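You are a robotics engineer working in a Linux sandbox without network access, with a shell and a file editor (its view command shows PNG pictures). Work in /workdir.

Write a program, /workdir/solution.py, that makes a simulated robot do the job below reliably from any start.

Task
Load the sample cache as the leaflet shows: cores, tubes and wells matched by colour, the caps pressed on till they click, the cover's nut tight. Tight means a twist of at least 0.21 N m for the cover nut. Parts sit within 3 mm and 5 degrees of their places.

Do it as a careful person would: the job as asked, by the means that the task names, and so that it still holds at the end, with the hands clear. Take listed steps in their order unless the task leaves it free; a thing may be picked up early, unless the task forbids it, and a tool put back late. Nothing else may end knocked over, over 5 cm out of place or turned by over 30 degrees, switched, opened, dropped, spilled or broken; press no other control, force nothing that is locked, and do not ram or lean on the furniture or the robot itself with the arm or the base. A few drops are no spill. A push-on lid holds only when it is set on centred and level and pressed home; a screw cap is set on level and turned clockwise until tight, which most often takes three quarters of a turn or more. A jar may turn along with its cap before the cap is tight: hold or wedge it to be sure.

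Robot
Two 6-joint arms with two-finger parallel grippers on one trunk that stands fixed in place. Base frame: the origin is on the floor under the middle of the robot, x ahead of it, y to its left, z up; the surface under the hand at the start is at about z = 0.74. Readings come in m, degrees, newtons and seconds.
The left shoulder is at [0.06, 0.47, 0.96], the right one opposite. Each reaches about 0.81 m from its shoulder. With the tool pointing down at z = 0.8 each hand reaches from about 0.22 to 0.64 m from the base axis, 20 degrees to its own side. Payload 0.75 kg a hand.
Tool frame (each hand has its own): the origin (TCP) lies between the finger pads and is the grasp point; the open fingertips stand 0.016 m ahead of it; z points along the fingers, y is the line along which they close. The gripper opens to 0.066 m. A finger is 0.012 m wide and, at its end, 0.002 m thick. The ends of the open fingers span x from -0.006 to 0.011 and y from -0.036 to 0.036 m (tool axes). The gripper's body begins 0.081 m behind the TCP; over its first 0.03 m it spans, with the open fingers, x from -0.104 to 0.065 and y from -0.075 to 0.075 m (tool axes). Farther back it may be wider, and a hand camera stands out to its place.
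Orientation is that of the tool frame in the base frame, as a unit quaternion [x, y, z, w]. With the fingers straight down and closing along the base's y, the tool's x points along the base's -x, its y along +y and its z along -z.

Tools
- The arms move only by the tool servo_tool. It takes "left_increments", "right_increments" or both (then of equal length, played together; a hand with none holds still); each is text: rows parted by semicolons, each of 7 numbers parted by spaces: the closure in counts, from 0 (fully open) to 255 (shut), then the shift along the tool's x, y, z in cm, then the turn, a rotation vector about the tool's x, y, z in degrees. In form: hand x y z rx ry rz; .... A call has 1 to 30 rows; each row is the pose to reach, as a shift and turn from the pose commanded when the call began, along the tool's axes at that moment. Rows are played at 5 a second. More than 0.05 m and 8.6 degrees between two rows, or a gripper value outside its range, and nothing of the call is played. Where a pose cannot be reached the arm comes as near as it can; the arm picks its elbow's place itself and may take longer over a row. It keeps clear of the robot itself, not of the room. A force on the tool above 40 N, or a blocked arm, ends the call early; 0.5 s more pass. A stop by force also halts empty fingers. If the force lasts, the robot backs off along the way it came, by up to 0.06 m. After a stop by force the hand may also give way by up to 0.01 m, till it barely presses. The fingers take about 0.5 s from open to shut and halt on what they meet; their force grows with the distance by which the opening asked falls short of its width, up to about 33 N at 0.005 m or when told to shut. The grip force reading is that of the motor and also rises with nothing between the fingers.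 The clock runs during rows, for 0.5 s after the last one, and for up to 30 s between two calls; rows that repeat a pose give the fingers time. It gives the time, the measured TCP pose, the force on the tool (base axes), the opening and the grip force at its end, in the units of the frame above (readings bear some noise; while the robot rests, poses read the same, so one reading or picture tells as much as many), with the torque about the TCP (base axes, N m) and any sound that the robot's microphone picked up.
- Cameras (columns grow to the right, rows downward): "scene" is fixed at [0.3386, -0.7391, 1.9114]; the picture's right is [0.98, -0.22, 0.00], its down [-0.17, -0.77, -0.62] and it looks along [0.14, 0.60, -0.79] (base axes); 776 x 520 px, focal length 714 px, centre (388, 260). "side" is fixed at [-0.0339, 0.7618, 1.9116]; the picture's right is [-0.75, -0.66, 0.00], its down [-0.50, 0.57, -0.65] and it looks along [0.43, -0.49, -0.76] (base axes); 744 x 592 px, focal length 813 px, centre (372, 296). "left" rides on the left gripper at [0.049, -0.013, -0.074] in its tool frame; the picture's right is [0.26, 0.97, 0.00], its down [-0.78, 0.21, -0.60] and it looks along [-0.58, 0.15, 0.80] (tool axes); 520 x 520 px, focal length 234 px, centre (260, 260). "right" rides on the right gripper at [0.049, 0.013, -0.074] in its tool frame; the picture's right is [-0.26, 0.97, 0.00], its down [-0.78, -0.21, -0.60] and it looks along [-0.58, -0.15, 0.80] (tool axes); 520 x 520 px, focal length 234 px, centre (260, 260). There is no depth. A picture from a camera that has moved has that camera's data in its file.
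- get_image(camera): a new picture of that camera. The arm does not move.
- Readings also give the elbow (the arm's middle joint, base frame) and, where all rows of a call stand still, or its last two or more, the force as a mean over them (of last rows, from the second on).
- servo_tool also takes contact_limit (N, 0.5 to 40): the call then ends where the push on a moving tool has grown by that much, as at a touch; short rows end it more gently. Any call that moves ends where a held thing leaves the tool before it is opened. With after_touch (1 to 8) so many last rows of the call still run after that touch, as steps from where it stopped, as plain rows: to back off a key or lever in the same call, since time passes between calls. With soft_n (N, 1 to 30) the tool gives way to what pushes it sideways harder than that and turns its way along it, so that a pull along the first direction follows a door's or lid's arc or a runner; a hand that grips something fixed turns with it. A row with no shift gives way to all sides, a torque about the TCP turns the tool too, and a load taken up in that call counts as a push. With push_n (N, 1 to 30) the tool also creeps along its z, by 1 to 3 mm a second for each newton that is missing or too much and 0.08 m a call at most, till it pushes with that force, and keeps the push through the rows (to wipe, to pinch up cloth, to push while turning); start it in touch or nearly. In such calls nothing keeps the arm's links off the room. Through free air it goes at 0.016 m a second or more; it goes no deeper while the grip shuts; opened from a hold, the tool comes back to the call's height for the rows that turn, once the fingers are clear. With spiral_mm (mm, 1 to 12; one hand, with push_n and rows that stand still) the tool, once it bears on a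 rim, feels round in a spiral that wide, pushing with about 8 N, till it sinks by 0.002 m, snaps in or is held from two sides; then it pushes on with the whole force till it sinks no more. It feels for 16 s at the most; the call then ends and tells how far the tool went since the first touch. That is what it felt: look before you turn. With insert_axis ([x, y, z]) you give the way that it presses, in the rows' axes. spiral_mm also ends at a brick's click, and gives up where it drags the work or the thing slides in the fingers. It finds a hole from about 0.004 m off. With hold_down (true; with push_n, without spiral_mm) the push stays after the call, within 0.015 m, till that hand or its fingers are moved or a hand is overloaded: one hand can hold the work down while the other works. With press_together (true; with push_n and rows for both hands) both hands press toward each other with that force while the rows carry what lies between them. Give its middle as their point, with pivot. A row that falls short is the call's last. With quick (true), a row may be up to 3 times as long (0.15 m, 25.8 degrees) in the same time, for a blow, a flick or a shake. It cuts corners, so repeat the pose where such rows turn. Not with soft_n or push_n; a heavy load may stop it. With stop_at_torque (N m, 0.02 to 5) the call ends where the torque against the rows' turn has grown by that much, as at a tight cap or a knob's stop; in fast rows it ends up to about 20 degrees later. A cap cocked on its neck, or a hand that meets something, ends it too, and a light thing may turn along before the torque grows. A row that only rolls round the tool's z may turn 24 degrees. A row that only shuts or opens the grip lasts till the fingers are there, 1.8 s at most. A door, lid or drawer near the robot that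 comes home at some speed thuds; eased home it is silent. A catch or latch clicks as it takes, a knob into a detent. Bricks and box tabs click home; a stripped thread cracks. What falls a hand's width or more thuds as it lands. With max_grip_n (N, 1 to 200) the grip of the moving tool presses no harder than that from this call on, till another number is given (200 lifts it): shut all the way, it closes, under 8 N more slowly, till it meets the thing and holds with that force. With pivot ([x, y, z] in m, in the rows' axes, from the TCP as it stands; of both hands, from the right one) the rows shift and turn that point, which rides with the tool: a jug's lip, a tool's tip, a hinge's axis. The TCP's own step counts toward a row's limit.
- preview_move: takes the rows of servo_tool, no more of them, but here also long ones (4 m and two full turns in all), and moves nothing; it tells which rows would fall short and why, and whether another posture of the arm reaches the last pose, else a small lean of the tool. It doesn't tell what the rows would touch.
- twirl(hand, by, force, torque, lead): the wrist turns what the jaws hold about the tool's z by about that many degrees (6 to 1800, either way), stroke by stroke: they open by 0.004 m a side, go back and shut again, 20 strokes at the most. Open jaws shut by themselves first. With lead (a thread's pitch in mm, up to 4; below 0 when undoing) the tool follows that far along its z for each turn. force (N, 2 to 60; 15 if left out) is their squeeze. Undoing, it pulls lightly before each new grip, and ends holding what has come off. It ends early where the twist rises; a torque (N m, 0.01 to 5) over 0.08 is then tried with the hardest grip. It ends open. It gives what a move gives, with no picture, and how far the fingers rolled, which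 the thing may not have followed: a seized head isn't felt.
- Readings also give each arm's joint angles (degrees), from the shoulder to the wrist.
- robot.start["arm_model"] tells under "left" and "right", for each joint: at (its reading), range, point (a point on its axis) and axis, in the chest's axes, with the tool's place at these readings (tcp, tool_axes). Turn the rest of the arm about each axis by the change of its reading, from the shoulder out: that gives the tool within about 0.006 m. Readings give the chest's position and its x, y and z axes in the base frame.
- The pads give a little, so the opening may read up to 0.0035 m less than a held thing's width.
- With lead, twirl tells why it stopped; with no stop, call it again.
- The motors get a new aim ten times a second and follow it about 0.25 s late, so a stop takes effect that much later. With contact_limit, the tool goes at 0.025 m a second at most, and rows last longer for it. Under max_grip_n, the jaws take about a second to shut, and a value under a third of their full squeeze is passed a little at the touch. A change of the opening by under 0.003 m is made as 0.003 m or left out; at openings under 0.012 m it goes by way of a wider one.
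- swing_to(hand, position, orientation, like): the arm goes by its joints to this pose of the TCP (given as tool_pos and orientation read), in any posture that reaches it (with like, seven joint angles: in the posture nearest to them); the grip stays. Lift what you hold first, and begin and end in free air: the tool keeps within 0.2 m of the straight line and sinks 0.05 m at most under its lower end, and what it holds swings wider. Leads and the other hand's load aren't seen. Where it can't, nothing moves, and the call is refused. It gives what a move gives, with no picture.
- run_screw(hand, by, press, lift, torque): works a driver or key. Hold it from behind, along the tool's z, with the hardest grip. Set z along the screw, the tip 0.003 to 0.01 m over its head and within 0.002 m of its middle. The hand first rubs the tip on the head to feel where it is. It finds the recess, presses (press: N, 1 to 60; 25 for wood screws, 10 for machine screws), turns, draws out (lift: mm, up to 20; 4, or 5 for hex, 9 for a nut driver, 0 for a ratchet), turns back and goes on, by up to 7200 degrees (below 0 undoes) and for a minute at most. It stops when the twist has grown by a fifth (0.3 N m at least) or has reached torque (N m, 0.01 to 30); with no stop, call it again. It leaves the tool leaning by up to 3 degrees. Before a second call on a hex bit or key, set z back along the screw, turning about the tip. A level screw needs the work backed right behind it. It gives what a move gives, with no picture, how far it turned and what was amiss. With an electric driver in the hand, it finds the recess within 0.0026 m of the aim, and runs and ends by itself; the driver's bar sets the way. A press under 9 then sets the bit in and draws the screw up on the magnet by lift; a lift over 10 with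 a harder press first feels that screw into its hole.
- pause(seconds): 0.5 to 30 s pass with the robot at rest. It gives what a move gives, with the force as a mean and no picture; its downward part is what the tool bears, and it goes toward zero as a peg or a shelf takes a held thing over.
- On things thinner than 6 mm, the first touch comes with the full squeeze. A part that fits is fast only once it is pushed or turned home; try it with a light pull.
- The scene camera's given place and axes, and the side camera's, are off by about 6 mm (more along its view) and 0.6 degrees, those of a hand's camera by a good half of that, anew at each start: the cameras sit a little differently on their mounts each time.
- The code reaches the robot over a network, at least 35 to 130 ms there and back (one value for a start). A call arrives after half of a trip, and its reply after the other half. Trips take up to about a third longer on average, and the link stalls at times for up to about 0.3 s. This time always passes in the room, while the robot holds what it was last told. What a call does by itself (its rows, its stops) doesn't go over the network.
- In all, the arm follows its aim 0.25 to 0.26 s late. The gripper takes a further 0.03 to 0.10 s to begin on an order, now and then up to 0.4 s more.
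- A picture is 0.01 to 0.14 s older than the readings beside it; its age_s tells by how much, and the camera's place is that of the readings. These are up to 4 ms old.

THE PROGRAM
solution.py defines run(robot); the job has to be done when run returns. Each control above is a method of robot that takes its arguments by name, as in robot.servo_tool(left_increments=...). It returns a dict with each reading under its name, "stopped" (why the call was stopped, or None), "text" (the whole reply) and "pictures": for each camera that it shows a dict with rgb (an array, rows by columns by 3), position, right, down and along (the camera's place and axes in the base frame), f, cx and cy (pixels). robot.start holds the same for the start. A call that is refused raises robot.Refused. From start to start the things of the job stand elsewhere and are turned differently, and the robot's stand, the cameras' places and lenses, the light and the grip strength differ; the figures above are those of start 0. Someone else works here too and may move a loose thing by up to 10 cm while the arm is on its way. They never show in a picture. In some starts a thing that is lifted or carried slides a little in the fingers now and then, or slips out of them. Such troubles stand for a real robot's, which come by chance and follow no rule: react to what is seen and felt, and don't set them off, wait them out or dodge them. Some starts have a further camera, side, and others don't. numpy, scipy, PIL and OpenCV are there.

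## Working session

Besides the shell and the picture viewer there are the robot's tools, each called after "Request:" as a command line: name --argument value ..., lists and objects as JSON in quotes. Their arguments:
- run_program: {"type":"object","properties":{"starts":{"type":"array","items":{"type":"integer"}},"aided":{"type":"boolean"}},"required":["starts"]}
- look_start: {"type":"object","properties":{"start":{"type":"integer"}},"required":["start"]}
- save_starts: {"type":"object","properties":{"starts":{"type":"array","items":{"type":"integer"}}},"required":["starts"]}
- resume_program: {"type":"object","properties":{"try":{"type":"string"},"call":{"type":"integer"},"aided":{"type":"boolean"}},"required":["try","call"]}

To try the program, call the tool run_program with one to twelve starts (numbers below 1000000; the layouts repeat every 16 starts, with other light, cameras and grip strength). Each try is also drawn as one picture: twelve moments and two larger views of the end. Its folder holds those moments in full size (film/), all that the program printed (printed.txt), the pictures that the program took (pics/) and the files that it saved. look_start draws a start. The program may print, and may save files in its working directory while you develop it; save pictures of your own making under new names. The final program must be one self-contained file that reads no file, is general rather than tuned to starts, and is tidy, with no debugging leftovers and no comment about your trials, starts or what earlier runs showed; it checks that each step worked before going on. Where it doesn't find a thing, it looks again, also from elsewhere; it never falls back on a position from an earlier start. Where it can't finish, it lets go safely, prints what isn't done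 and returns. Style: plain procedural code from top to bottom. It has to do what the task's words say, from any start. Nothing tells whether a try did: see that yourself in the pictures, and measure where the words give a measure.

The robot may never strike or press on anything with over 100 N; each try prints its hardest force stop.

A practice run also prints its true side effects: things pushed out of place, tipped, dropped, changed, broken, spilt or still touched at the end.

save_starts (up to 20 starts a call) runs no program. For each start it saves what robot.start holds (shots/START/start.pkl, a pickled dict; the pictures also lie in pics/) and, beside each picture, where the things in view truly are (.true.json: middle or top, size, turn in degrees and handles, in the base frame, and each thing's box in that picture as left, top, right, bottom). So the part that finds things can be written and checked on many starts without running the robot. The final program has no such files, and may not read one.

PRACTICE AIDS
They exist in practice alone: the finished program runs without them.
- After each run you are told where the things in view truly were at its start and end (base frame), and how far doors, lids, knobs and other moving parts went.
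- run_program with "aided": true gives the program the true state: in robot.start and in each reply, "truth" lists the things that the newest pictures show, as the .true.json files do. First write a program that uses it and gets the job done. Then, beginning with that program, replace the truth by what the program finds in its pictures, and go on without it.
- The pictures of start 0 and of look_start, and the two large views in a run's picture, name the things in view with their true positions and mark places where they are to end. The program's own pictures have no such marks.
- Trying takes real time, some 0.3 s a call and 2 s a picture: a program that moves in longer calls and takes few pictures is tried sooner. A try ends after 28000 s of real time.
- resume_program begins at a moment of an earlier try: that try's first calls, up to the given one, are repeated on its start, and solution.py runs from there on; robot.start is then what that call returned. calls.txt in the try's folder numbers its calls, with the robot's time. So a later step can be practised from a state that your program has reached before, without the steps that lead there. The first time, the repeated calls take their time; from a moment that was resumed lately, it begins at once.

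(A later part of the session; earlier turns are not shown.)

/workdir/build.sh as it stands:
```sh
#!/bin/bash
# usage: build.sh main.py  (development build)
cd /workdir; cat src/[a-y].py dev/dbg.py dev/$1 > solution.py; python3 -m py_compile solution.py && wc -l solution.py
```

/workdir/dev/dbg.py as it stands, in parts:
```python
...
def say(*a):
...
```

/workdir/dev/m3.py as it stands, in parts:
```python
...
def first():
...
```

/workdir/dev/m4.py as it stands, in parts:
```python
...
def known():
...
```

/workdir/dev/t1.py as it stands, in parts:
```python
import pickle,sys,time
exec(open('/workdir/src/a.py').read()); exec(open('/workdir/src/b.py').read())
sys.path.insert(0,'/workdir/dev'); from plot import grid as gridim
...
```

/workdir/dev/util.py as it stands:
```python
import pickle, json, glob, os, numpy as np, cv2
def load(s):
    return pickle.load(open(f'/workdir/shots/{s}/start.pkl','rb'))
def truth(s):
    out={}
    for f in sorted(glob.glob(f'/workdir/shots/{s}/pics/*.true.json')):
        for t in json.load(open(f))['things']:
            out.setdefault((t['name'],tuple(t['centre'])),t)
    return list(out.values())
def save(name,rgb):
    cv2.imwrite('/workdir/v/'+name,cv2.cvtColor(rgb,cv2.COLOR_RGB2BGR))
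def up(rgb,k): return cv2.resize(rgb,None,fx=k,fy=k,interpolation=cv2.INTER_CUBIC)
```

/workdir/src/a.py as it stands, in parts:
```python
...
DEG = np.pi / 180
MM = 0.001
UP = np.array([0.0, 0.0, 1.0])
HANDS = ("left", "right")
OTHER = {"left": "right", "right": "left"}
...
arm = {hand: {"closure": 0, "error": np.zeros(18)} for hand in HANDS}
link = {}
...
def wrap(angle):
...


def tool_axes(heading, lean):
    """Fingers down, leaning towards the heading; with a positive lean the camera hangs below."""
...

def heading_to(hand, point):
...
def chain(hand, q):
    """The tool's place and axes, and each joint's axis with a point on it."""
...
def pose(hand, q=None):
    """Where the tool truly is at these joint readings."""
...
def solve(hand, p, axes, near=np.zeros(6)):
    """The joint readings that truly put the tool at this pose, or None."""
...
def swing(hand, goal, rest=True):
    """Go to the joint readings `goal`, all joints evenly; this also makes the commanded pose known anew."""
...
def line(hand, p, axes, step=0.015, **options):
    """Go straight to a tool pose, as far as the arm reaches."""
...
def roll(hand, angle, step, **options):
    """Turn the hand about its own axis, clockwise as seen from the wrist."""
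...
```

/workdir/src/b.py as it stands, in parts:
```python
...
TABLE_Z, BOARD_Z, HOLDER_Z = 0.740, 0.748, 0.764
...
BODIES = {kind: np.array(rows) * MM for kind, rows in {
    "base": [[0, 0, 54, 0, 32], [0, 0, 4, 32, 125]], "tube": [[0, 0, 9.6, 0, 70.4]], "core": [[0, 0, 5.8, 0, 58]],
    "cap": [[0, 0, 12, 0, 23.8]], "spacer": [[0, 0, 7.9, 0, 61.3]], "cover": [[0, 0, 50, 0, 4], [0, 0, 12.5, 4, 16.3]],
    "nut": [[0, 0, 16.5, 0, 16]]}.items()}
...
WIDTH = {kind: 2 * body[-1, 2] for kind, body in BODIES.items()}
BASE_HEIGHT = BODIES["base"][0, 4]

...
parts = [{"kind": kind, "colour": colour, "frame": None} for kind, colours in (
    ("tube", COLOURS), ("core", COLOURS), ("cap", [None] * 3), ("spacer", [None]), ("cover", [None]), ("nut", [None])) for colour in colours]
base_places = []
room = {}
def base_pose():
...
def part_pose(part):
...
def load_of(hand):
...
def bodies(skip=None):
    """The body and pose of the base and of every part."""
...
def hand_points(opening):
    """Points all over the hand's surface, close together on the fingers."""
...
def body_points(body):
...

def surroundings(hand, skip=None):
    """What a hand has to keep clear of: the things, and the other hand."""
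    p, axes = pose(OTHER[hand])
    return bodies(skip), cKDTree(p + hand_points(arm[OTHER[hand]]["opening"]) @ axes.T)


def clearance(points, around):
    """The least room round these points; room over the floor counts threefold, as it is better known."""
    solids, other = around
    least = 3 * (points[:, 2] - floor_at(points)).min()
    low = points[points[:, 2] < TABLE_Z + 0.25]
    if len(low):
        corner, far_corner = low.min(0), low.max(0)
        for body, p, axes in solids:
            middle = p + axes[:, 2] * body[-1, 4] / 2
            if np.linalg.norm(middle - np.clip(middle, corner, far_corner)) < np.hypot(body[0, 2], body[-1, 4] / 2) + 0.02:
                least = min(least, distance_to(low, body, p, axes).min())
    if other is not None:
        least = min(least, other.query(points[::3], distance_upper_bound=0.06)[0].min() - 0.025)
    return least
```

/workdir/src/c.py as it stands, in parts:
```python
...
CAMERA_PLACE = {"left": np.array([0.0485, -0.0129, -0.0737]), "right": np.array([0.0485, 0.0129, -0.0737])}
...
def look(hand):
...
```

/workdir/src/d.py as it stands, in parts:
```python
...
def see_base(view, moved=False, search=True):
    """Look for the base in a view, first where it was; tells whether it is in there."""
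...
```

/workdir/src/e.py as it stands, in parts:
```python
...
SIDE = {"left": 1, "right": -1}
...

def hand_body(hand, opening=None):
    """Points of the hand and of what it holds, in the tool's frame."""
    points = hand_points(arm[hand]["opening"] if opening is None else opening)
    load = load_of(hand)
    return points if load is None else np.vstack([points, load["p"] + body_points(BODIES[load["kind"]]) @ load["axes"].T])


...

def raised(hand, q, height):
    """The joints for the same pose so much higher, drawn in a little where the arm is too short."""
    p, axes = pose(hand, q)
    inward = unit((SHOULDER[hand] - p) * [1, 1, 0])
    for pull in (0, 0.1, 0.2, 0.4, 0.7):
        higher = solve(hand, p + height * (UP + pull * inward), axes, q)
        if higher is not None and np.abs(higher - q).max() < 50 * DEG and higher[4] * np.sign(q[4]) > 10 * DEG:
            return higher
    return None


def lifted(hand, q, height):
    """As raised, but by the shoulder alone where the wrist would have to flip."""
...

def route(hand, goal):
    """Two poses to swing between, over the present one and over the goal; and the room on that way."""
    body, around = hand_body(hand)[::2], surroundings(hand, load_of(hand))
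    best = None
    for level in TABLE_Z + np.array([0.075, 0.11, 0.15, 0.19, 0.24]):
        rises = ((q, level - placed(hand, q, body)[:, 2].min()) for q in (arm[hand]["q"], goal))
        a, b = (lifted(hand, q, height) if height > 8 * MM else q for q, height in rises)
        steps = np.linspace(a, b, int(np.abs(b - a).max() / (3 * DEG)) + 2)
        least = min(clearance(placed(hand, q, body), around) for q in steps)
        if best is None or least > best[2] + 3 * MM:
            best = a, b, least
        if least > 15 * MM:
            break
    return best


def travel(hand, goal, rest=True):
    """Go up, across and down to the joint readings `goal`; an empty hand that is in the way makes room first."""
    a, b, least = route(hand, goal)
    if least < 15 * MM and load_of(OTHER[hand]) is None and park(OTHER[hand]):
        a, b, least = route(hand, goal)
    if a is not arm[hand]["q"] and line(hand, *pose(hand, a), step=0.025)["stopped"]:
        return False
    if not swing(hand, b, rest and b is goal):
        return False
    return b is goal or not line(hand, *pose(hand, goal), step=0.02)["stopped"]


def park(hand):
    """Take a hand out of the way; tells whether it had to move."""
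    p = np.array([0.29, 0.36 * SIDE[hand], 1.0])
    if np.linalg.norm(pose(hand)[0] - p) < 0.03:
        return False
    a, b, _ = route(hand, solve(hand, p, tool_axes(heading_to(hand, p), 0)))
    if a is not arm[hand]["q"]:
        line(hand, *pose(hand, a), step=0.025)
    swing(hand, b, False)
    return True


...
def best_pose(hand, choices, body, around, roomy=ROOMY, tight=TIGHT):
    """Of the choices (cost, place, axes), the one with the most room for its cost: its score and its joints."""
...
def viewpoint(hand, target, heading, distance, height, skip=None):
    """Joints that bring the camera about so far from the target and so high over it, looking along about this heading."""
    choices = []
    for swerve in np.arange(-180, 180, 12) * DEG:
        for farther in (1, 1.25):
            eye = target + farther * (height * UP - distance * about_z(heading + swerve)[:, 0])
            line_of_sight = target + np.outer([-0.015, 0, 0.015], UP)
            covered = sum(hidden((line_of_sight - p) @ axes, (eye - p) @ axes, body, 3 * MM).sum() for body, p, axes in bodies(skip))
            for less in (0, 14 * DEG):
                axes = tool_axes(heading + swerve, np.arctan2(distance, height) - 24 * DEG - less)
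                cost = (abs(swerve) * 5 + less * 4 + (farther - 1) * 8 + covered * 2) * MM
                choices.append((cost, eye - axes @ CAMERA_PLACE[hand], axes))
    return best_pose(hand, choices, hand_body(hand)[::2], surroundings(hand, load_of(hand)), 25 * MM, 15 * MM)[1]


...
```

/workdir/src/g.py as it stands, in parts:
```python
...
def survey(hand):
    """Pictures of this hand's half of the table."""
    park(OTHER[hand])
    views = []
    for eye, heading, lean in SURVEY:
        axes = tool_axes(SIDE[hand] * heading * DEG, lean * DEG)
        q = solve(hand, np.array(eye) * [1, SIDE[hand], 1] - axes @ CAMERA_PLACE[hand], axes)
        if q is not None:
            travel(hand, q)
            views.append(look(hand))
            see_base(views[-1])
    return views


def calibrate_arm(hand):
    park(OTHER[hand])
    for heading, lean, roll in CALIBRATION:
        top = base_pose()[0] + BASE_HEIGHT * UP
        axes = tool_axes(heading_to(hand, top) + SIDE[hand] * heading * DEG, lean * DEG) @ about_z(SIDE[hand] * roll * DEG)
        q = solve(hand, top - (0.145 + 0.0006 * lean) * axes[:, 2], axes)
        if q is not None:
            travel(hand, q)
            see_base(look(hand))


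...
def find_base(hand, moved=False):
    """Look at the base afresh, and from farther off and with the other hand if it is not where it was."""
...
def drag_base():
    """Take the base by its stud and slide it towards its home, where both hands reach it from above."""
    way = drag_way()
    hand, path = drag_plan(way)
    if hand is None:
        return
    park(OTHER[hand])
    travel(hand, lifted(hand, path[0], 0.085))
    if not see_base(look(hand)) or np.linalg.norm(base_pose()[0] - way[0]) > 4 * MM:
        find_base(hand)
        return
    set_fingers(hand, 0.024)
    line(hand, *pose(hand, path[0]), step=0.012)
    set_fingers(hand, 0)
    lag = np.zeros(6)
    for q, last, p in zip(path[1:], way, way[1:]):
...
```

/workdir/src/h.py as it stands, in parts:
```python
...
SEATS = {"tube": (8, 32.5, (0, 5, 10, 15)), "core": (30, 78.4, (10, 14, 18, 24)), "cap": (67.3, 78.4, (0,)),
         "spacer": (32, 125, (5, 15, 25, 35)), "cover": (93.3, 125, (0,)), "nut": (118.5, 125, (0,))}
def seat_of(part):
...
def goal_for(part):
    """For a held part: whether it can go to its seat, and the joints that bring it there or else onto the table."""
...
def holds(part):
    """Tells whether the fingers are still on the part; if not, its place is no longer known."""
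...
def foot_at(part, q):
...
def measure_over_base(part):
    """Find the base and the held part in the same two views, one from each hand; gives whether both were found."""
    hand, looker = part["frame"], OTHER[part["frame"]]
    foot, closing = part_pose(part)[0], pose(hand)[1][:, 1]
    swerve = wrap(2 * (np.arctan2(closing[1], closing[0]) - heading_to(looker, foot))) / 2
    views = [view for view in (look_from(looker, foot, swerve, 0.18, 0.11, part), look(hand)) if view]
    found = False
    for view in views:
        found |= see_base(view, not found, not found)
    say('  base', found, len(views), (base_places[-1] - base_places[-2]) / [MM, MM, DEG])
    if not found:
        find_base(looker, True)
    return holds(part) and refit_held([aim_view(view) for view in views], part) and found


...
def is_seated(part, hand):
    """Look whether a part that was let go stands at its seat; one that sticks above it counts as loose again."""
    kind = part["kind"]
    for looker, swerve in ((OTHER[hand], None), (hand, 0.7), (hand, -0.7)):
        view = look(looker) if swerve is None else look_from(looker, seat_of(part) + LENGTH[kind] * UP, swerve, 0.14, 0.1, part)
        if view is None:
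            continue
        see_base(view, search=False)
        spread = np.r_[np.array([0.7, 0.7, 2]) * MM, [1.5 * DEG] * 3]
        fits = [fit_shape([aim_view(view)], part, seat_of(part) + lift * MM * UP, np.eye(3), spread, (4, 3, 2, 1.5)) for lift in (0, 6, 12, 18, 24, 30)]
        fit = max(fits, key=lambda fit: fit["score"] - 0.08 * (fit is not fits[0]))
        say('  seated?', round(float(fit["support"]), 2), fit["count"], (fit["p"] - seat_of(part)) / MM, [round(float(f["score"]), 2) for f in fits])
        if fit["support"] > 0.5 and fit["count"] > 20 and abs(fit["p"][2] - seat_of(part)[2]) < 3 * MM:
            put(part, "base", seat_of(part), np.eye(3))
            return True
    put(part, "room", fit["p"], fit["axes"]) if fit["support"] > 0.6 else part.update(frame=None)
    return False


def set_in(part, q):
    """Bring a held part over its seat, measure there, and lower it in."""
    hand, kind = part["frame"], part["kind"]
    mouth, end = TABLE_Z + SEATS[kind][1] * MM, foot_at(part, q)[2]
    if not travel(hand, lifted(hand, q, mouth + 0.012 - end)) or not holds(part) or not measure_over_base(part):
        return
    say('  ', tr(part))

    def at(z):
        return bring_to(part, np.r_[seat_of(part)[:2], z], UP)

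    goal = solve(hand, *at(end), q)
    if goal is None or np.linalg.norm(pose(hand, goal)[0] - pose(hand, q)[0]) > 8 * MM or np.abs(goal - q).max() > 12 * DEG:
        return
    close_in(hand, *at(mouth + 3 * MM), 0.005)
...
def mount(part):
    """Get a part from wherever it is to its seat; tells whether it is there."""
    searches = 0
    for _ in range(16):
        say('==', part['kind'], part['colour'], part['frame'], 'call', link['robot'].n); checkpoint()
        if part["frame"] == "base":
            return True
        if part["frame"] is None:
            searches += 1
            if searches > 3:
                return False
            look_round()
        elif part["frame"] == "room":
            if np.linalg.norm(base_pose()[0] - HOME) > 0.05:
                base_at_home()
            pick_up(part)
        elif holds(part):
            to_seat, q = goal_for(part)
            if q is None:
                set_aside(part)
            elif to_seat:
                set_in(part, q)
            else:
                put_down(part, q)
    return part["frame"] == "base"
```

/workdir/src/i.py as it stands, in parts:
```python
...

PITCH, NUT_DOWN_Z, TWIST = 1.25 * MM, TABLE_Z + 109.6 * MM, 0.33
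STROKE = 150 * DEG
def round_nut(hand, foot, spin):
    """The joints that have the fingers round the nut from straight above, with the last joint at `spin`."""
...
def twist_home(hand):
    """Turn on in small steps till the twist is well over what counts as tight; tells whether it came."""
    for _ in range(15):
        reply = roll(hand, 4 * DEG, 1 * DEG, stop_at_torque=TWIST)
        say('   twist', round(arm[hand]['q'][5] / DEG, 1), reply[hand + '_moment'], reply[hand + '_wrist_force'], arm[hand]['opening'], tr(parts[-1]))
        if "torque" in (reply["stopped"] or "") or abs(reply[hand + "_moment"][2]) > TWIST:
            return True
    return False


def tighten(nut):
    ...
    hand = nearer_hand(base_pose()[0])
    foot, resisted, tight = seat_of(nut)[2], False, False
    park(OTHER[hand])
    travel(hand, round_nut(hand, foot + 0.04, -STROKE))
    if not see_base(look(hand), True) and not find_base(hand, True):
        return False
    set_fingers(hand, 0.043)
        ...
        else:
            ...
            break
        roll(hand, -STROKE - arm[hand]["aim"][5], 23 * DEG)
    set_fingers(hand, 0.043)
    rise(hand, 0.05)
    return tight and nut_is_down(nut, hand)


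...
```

```bash
cd /workdir && python3 - <<'E'
def sub(f,a,b,n=1):
    s=open(f).read(); assert s.count(a)>=1,(f,a); open(f,'w').write(s.replace(a,b))
sub('src/b.py','''def surroundings(hand, skip=None):
    """What a hand has to keep clear of: the things, and the other hand."""
    p, axes = pose(OTHER[hand])
    return bodies(skip), cKDTree(p + hand_points(arm[OTHER[hand]]["opening"]) @ axes.T)


def clearance(points, around):
    """The least room round these points; room over the floor counts threefold, as it is better known."""
''','''def hand_body(hand):
    """Points of the hand and of what it holds, in the tool's frame."""
    points = hand_points(arm[hand]["opening"])
    load = load_of(hand)
    return points if load is None else np.vstack([points, load["p"] + body_points(BODIES[load["kind"]]) @ load["axes"].T])


def placed(hand, q, body):
    """The points of a hand's body in the room, and points round its forearm."""
    p, axes = pose(hand, q)
    _, _, joint_axes, joints = chain(hand, q)
    across = np.array([joint_axes[2], np.cross(joint_axes[2], joint_axes[3])])
    forearm = np.linspace(joints[2], joints[3], 12)[:, None] + 0.04 * np.vstack([across, -across])
    return np.vstack([p + body @ axes.T, forearm.reshape(-1, 3)])


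def surroundings(hand):
    """What a hand has to keep clear of: the things, and the other arm with the room that it needs to set a part in."""
    other = OTHER[hand]
    points = placed(other, arm[other]["q"], hand_body(other))
    shifts = (0.03, 0, -0.03, -0.06, -0.09) if load_of(other) else (0,)
    return bodies(load_of(hand)), cKDTree(np.vstack([points + shift * UP for shift in shifts]))


def arm_gap(points, other):
    return other.query(points[::3], distance_upper_bound=0.06)[0].min() - 0.025


def clearance(points, around):
    """The least room round these points; room over the floor counts threefold, as it is better known."""
''')
sub('src/b.py','''    if other is not None:
        least = min(least, other.query(points[::3], distance_upper_bound=0.06)[0].min() - 0.025)
    return least
''','''    return least if other is None else min(least, arm_gap(points, other))
''')
s=open('src/e.py').read(); a=s.index('def hand_body'); b=s.index('def raised'); open('src/e.py','w').write(s[:a]+s[b:])
sub('src/e.py','''    """Two poses to swing between, over the present one and over the goal; and the room on that way."""
    body, around = hand_body(hand)[::2], surroundings(hand, load_of(hand))''','''    """Two poses to swing between, over the present one and over the goal."""
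    body, around = hand_body(hand)[::2], surroundings(hand)''')
sub('src/e.py','''        least = min(clearance(placed(hand, q, body), around) for q in steps)
''','''        climbs = np.linspace([arm[hand]["q"], goal], [a, b], 5)[1:].reshape(-1, 6)
        least = min(*(clearance(placed(hand, q, body), around) for q in steps), *(arm_gap(placed(hand, q, body), around[1]) for q in climbs))
''')
sub('src/e.py','''            break
    return best


def travel(hand, goal, rest=True):
    """Go up, across and down to the joint readings `goal`; an empty hand that is in the way makes room first."""
    a, b, least = route(hand, goal)
    if least < 15 * MM and load_of(OTHER[hand]) is None and park(OTHER[hand]):
        a, b, least = route(hand, goal)
''','''            break
    if best[2] < 5 * MM: say('  NOTE tight route', hand, round(best[2] / MM), link['robot'].n)
    return best[:2]


def travel(hand, goal):
    """Go up, across and down to the joint readings `goal`; the other hand makes room first if it is empty."""
    if load_of(OTHER[hand]) is None:
        park(OTHER[hand])
    a, b = route(hand, goal)
''')
sub('src/e.py','swing(hand, b, rest and b is goal)','swing(hand, b, b is goal)')
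sub('src/e.py','''    """Take a hand out of the way; tells whether it had to move."""
    p = np.array([0.29, 0.36 * SIDE[hand], 1.0])
    if np.linalg.norm(pose(hand)[0] - p) < 0.03:
        return False
    a, b, _ = route(hand, solve(hand, p, tool_axes(heading_to(hand, p), 0)))
    if a is not arm[hand]["q"]:
        line(hand, *pose(hand, a), step=0.025)
    swing(hand, b, False)
    return True
''','''    """Take a hand out of the way."""
    p = np.array([0.29, 0.36 * SIDE[hand], 1.0])
    if np.linalg.norm(pose(hand)[0] - p) > 0.03:
        a, b = route(hand, solve(hand, p, tool_axes(heading_to(hand, p), 0)))
        if a is not arm[hand]["q"]:
            line(hand, *pose(hand, a), step=0.025)
        swing(hand, b, False)
''')
sub('src/e.py','for farther in (1, 1.25):','for farther in (1, 1.25, 1.5):')
sub('src/e.py','surroundings(hand, load_of(hand))','surroundings(hand)')
sub('src/g.py','''    park(OTHER[hand])
    views = []''','''    views = []''')
sub('src/g.py','''def calibrate_arm(hand):
    park(OTHER[hand])
''','''def calibrate_arm(hand):
''')
sub('src/g.py','''    park(OTHER[hand])
    travel(hand, lifted(hand, path[0], 0.085))''','''    travel(hand, lifted(hand, path[0], 0.085))''')
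sub('src/i.py','''    park(OTHER[hand])
    travel(hand, round_nut''','''    travel(hand, round_nut''')
sub('src/i.py','''    for _ in range(15):
        reply = roll(hand, 4 * DEG, 1 * DEG, stop_at_torque=TWIST)
''','''    for _ in range(16):
        reply = roll(hand, 3 * DEG, 1 * DEG)
''')
sub('src/i.py','''        if "torque" in (reply["stopped"] or "") or abs(reply[hand + "_moment"][2]) > TWIST:''','''        if reply[hand + "_moment"][2] > TWIST:''')
sub('src/i.py','''        roll(hand, -STROKE - arm[hand]["aim"][5], 23 * DEG)
''','''        roll(hand, -STROKE - arm[hand]["aim"][5], 23 * DEG)
        if resisted:
            swing(hand, round_nut(hand, foot, -STROKE))
''')
sub('src/i.py','TABLE_Z + 109.6 * MM, 0.33','TABLE_Z + 110 * MM, 0.35')
sub('src/h.py','fit["count"] > 20 and abs','fit["count"] > 15 and abs')
sub('src/h.py','''    if not travel(hand, lifted(hand, q, mouth + 0.012 - end)) or not holds(part) or not measure_over_base(part):
        return
''','''    over, was = lifted(hand, q, mouth + 0.012 - end), base_pose()[0]
    if foot_at(part, arm[hand]["q"])[2] < mouth or np.abs(arm[hand]["q"] - over).max() > 10 * DEG:
        if not travel(hand, lifted(hand, q, STUD_TOP + 0.012 - end)) or not holds(part):
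            return
        if not see_base(look(hand)):
            say('  NOTE base unseen from above', link['robot'].n)
            find_base(OTHER[hand])
        if np.linalg.norm(base_pose()[0] - was) > 5 * MM:
            return
    if line(hand, *pose(hand, over))["stopped"] or not measure_over_base(part):
        return
''')
sub('src/b.py','BASE_HEIGHT = BODIES["base"][0, 4]','BASE_HEIGHT, STUD_TOP = BODIES["base"][0, 4], TABLE_Z + BODIES["base"][1, 4]')
E
grep -n "hand_body\|surroundings(" src/*.py; ./build.sh m4.py; cat dev/t30.py | head -40
```

```text
src/b.py:123:def hand_body(hand):
src/b.py:139:def surroundings(hand):
src/b.py:142:    points = placed(other, arm[other]["q"], hand_body(other))
src/e.py:35:    body, around = hand_body(hand)[::2], surroundings(hand)
src/e.py:109:    return best_pose(hand, choices, hand_body(hand)[::2], surroundings(hand), 25 * MM, 15 * MM)[1]
src/h.py:204:    q = solve(hand, spot + (1 * MM - (hand_body(hand) @ axes.T)[:, 2].min()) * UP, axes)
1784 solution.py
exec(open('/workdir/dev/lib.py').read())
POSES,_=pickle.load(open('dev/poses.pkl','rb')); rng=np.random.default_rng(1)
for d in (sys.argv[1:] or ALL):
    room.clear(); V=dataset(d)[:16]; base_places[:]=base_places[:1]; balance(V); t0=time.time(); map_ground(V)
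    parts[:]=[dict(kind=t['kind'],colour=t['colour'],frame='room',p=t['p'],axes=t['axes']) for t in POSES[d]]
    for p in parts:
        if p['kind']=='cap' and abs(p['axes'][2,2])<.5 and p['axes'][0,2]-p['axes'][1,2]>0: c=middle_of(p); a=-p['axes'][:,2]; p.update(axes=axes_along(a),p=c-a*.0119)
    map_heaps(); base_places.append(np.r_[HOME[:2],rng.uniform(0,6.28)]); wells=list(COLOURS); s=d+':'
    for kind in SEATS:
        for part in sorted([p for p in parts if p['kind']==kind],key=lambda p:(not upright(p),p['p'][0])):
            if kind in('tube','core','cap'): part['well']=part['colour'] or wells.pop()
            line_=''; hard=not upright(part); t1=time.time()
            for k in range(4):
                plan=plan_for(part)
                if plan is None: line_+=' NOPLAN'; hard=True; break
                h=plan['hand']; arm[h]['q']=plan['q']; put(part,h,part['p'],part['axes']); part.update(p=plan['grip']['p'],axes=plan['grip']['axes'])
                seat,q=goal_for(part); line_+=' %s lean%d(%d) s%.1f'%(h[0],np.degrees(np.arccos(-plan['grip']['axes'][2,2]))*np.sign(plan['grip']['axes'][0,2]*-1),np.degrees(np.arccos(-pose(h)[1][2,2])),plan['score']*1000); hard|=plan['score']<.003
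                if q is None: line_+=' NOGOAL'; hard=True; break
                arm[h]['q']=q
                if seat: line_+=' seat'; break
                put(part,'room',*part_pose(part)); line_+=' stand' if upright(part) else ' lay'; hard=True
            put(part,'base',seat_of(part),np.eye(3))
            if hard: s+='\n    %s %s:%s  %.0fs'%(kind,part['colour'],line_,time.time()-t1)
    print(s,flush=True)
```

```bash
cd /workdir && python3 - <<'E'
def sub(f,a,b,n=1):
    s=open(f).read(); assert s.count(a)>=1,(f,a); open(f,'w').write(s.replace(a,b))
sub('src/h.py','''    if foot_at(part, arm[hand]["q"])[2] < mouth or np.abs(arm[hand]["q"] - over).max() > 10 * DEG:''','''    if np.linalg.norm((part_pose(part)[0] - seat_of(part))[:2]) > 0.01 or np.abs(arm[hand]["q"] - over).max() > 12 * DEG:''')
sub('src/h.py','''        if not see_base(look(hand)):
            say('  NOTE''','''        if not see_base(look(hand), True):
            say('  NOTE''')
sub('src/h.py','''            find_base(OTHER[hand])
''','''            find_base(OTHER[hand], True)
''')
E
./build.sh m4.py
cat > dev/t31.py <<'E'
exec(open('/workdir/dev/lib.py').read())
# replay looker viewpoints with the new surroundings
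import os
for d in sys.argv[1:]:
    for f in sorted(glob.glob(f'runs/{d}/ck/*.pkl'),key=lambda f:int(f.split('/')[-1][:-4])):
        a,p,b,s,r,l=pickle.load(open(f,'rb'))
        for h in HANDS: arm[h].update(a[h])
        parts[:]=p; base_places[:]=b; room.update(r)
        part=next((x for x in parts if x['frame'] in HANDS),None)
        if part is None: continue
        hand=part['frame']; looker=OTHER[hand]; t0=time.time(); ok,q=goal_for(part)
        if not ok: continue
        class R: n=0
        link['robot']=R
        pk=np.array([.29,.36*SIDE[looker],1.]); arm[looker]['q']=solve(looker,pk,tool_axes(heading_to(looker,pk),0))
        mouth,end=TABLE_Z+SEATS[part['kind']][1]*MM,foot_at(part,q)[2]
        route(hand,lifted(hand,q,STUD_TOP+.012-end))
        arm[hand]['q']=lifted(hand,q,mouth+.012-end); foot,closing=part_pose(part)[0],pose(hand)[1][:,1]
        swerve=wrap(2*(np.arctan2(closing[1],closing[0])-heading_to(looker,foot)))/2
        v=viewpoint(looker,foot,heading_to(looker,foot)+swerve,.18,.11,part)
        if v is None: print(part['kind'],'NONE'); continue
        route(looker,v); P,A=pose(looker,v); eye=P+A@CAMERA_PLACE[looker]
        print(part['kind'],hand,round(swerve/DEG),round(wrap(np.arctan2(*(foot-eye)[1::-1])-heading_to(looker,foot))/DEG),round(np.linalg.norm((eye-foot)[:2]),3),'%.1fs'%(time.time()-t0))
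E
export OMP_NUM_THREADS=1 OPENBLAS_NUM_THREADS=1; python3 dev/t31.py 013_start2 013_start0
```

```text
1784 solution.py
tube left -41 -41 0.225 0.2s
tube left -28 -28 0.225 0.2s
tube left 38 38 0.225 0.2s
core left -41 -41 0.225 0.3s
core left -41 -41 0.225 0.4s
core left -38 -38 0.225 0.4s
  NOTE tight route right -23 0
core left -63 -63 0.225 0.4s
cap right 34 34 0.225 0.2s
cap right 20 20 0.225 0.2s
cap right 7 7 0.225 0.3s
  NOTE tight route left -24 0
spacer right 74 74 0.225 0.4s
  NOTE tight route left 0 0
cover right 44 44 0.225 0.3s
nut right 44 32 0.225 0.3s
tube left -40 -40 0.225 0.3s
tube left -27 -27 0.225 0.2s
tube left 58 58 0.225 0.3s
core left -27 -27 0.225 0.3s
core left -22 -34 0.225 0.2s
core left -40 -40 0.225 0.4s
cap left -37 -37 0.225 0.3s
cap right 34 34 0.225 0.1s
cap right 30 30 0.225 0.3s
spacer left 77 77 0.225 0.3s
cover right 33 33 0.225 0.3s
nut right 33 33 0.225 0.3s
```

```bash
cd /workdir && python3 - <<'E'
def sub(f,a,b,n=1):
    s=open(f).read(); assert s.count(a)>=1,(f,a); open(f,'w').write(s.replace(a,b))
sub('src/b.py','''def surroundings(hand):
    """What a hand has to keep clear of: the things, and the other arm with the room that it needs to set a part in."""
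    other = OTHER[hand]
    points = placed(other, arm[other]["q"], hand_body(other))
    shifts = (0.03, 0, -0.03, -0.06, -0.09) if load_of(other) else (0,)
''','''def surroundings(hand, shifts=(0,)):
    """What a hand has to keep clear of: the things, and the other arm at these heights from where it is."""
    other = OTHER[hand]
    points = placed(other, arm[other]["q"], hand_body(other))
''')
sub('src/e.py','''    return best_pose(hand, choices, hand_body(hand)[::2], surroundings(hand), 25''','''    around = surroundings(hand, (0.03, 0, -0.03, -0.06, -0.09) if load_of(OTHER[hand]) else (0,))
    return best_pose(hand, choices, hand_body(hand)[::2], around, 25''')
sub('src/h.py','''    swerve = wrap(2 * (np.arctan2(closing[1], closing[0]) - heading_to(looker, foot))) / 2
''','''    swerve = np.clip(wrap(2 * (np.arctan2(closing[1], closing[0]) - heading_to(looker, foot))) / 2, -45 * DEG, 45 * DEG)
''')
sub('dev/t31.py','swerve=wrap(2*(np.arctan2(closing[1],closing[0])-heading_to(looker,foot)))/2','swerve=np.clip(wrap(2*(np.arctan2(closing[1],closing[0])-heading_to(looker,foot)))/2,-45*DEG,45*DEG)')
sub('src/e.py','if best[2] < 5 * MM: say','if best[2] < 10 * MM: say')
E
export OMP_NUM_THREADS=1 OPENBLAS_NUM_THREADS=1; python3 dev/t31.py 013_start2 013_start0 013_start1 013_start4 | grep -A1 NO; ./build.sh m4.py; (for i in $(seq 1 30); do top -bn1 | head -14 | tail -12 | cut -c1-110; free -m | head -2; sleep 120; done > /tmp/top.txt 2>&1 &)
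```

```text
  NOTE tight route right 0 0
core left -45 -45 0.225 0.4s
--
  NOTE tight route left 1 0
spacer right 45 45 0.225 0.3s
--
  NOTE tight route left 0 0
cap right 45 45 0.225 0.3s
--
  NOTE tight route right -20 0
core left -45 -57 0.225 0.4s
--
  NOTE tight route right 9 0
core left -45 -45 0.225 0.3s
1784 solution.py
```

```bash
cd /workdir && python3 - <<'E'
s=open('dev/t31.py').read()
s=s.replace("route(looker,v); P","""a_,b_=route(looker,v); ar=surroundings(looker); bd=hand_body(looker)[::2]
        G=[arm_gap(placed(looker,x,bd),ar[1]) for x in np.linspace(a_,b_,15)]; C=[clearance(placed(looker,x,bd),(ar[0],None)) for x in np.linspace(a_,b_,15)]
        if min(G+C)<.01: print('NO',np.round(np.array(G)*1000),np.round(np.array(C)*1000),'\\nNO',v/DEG,b_/DEG,arm[hand]['q']/DEG,pose(looker,v)[0],pose(hand)[0])
        P""")
open('dev/t32.py','w').write(s)
E
export OMP_NUM_THREADS=1 OPENBLAS_NUM_THREADS=1; python3 dev/t32.py 013_start2 013_start0 013_start1 013_start4 | grep NO
```

```text
  NOTE tight route right 0 0
NO [inf inf inf inf inf inf inf inf 21.  2.  5. 16. 20. 21. 34.] [729. 726. 723. 720. 717. 715. 713. 712. 695. 620. 607. 572. 544. 471. 450.] 
NO [ 89.19  15.97 100.8  -42.7   57.82  90.16] [ 89.22  11.78  93.92 -39.16  66.61  82.57] [-58.1   32.93  74.42  -4.07  70.45  28.75] [ 0.19 -0.03  0.93] [0.32 0.03 0.89]
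  NOTE tight route left 1 0
NO [inf inf inf inf inf inf inf inf inf 23. 14.  4.  1. 19. inf] [729. 722. 716. 711. 707. 703. 701. 633. 621. 609. 554. 521. 456. 444. 450.] 
NO [-90.01   6.31 103.82  35.97  65.13 -91.11] [-89.99   5.27 101.77  35.08  67.6  -89.06] [ 58.66  23.22  86.17  17.07  53.8  -52.19] [0.16 0.06 0.98] [ 0.29 -0.    0.93]
  NOTE tight route left 0 0
NO [inf inf inf inf inf inf inf inf inf 28. 14.  0. 19. 29. inf] [729. 725. 722. 719. 716. 714. 712. 711. 711. 619. 606. 576. 556. 487. 450.] 
NO [-86.48  15.74 100.37  38.93  57.87 -92.03] [-86.47  11.56  93.5   35.35  66.67 -84.43] [ 56.69  34.7   80.26   7.45  57.97 -49.  ] [0.19 0.03 0.93] [ 0.33 -0.03  0.85]
  NOTE tight route right -20 0
NO [ inf  inf  inf  inf  inf  inf  inf  12. -13. -20. -15.   7.  -2.  15.  inf] [729. 720. 711. 699. 687. 674. 660. 645. 630. 614. 495. 464. 422. 364. 267.] 
NO [ 85.09  25.53  84.97 -32.83  70.63  95.03] [ 85.09  25.53  84.97 -32.83  70.63  95.03] [-57.16  35.04  70.8   -2.37  69.3   42.88] [0.2  0.   0.93] [0.34 0.03 0.89]
  NOTE tight route right 9 0
```

```bash
cd /workdir && sed -i 's/-45 \* DEG, 45 \* DEG)/-30 * DEG, 30 * DEG)/' src/h.py && sed -i 's/-45\*DEG,45\*DEG)/-30*DEG,30*DEG)/' dev/t31.py dev/t32.py && export OMP_NUM_THREADS=1 OPENBLAS_NUM_THREADS=1; python3 dev/t32.py 013_start2 013_start0 013_start1 013_start4 | grep -A1 NO
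```

```text
  NOTE tight route right 4 0
NO [inf inf inf inf inf inf inf inf 26.  7.  7. 16. 22. 25. 34.] [729. 724. 720. 717. 714. 711. 710. 709. 690. 616. 603. 570. 543. 471. 450.] 
NO [ 88.41  13.91 103.88 -43.1   54.88  87.8 ] [ 88.44   9.55  97.02 -39.04  63.79  79.86] [-58.1   32.93  74.42  -4.07  70.45  28.75] [ 0.19 -0.04  0.93] [0.32 0.03 0.89]
core left -30 -42 0.225 0.4s
--
  NOTE tight route left 4 0
NO [inf inf inf inf inf inf inf inf inf 32. 19.  4. 17. 28. inf] [729. 724. 720. 716. 713. 710. 709. 708. 707. 615. 602. 574. 555. 486. 450.] 
NO [-85.67  13.7  103.43  39.3   54.92 -89.63] [-85.66   9.34  96.58  35.19  63.84 -81.68] [ 56.69  34.7   80.26   7.45  57.97 -49.  ] [0.19 0.04 0.93] [ 0.33 -0.03  0.85]
cap right 30 42 0.225 0.3s
--
  NOTE tight route right -20 0
NO [ inf  inf  inf  inf  inf  inf  inf  17.  -7. -17. -15.   7.   5.  17.  inf] [729. 719. 707. 695. 682. 668. 654. 639. 624. 609. 490. 459. 419. 363. 267.] 
NO [ 84.76  23.15  88.89 -33.41  67.54  93.36] [ 84.76  23.15  88.89 -33.41  67.54  93.36] [-57.16  35.04  70.8   -2.37  69.3   42.88] [ 0.2  -0.    0.93] [0.34 0.03 0.89]
core left -30 -54 0.225 0.4s
```

```bash
cd /workdir && python3 - <<'E'
s=open('src/e.py').read(); a=s.index('def route('); b=s.index('def travel(')
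s=s[:a]+'''def drawn_in(hand, q):
    """The joints for the same pose nearer to the arm's own side, if it can be had."""
    p, axes = pose(hand, q)
    nearer = solve(hand, p + [0, 0.1 * SIDE[hand], 0], axes, q)
    return q if nearer is None or abs(p[1]) > 0.2 or np.abs(nearer - q).max() > 40 * DEG else nearer


def route(hand, goal):
    """Two poses to swing between, over the present one and over the goal; beside them if the other arm is in the way."""
    body, around = hand_body(hand)[::2], surroundings(hand)
    ends, best = (arm[hand]["q"], goal), None
    for aside in (False, True):
        for level in TABLE_Z + np.array([0.075, 0.11, 0.15, 0.19, 0.24]):
            rises = ((q, level - placed(hand, q, body)[:, 2].min()) for q in ends)
            a, b = (lifted(hand, q, height) if height > 8 * MM else q for q, height in rises)
            if aside:
                a, b = drawn_in(hand, a), drawn_in(hand, b)
            steps = np.linspace(a, b, int(np.abs(b - a).max() / (3 * DEG)) + 2)
            climbs = (placed(hand, q, body) for q in np.linspace(ends, [a, b], 5)[1:].reshape(-1, 6))
            least = min(*(clearance(placed(hand, q, body), around) for q in steps),
                        *(clearance(points, around) if aside else arm_gap(points, around[1]) for points in climbs))
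            if best is None or least > best[2] + 3 * MM:
                best = a, b, least
            if least > 15 * MM:
                return a, b
    if best[2] < 10 * MM: say('  NOTE tight route', hand, round(best[2] / MM), link['robot'].n)
    return best[:2]


'''+s[b:]
open('src/e.py','w').write(s)
E
export OMP_NUM_THREADS=1 OPENBLAS_NUM_THREADS=1; python3 dev/t32.py 013_start2 013_start0 013_start1 013_start4 | grep -A1 NO; ./build.sh m4.py
```

```text
1795 solution.py
```

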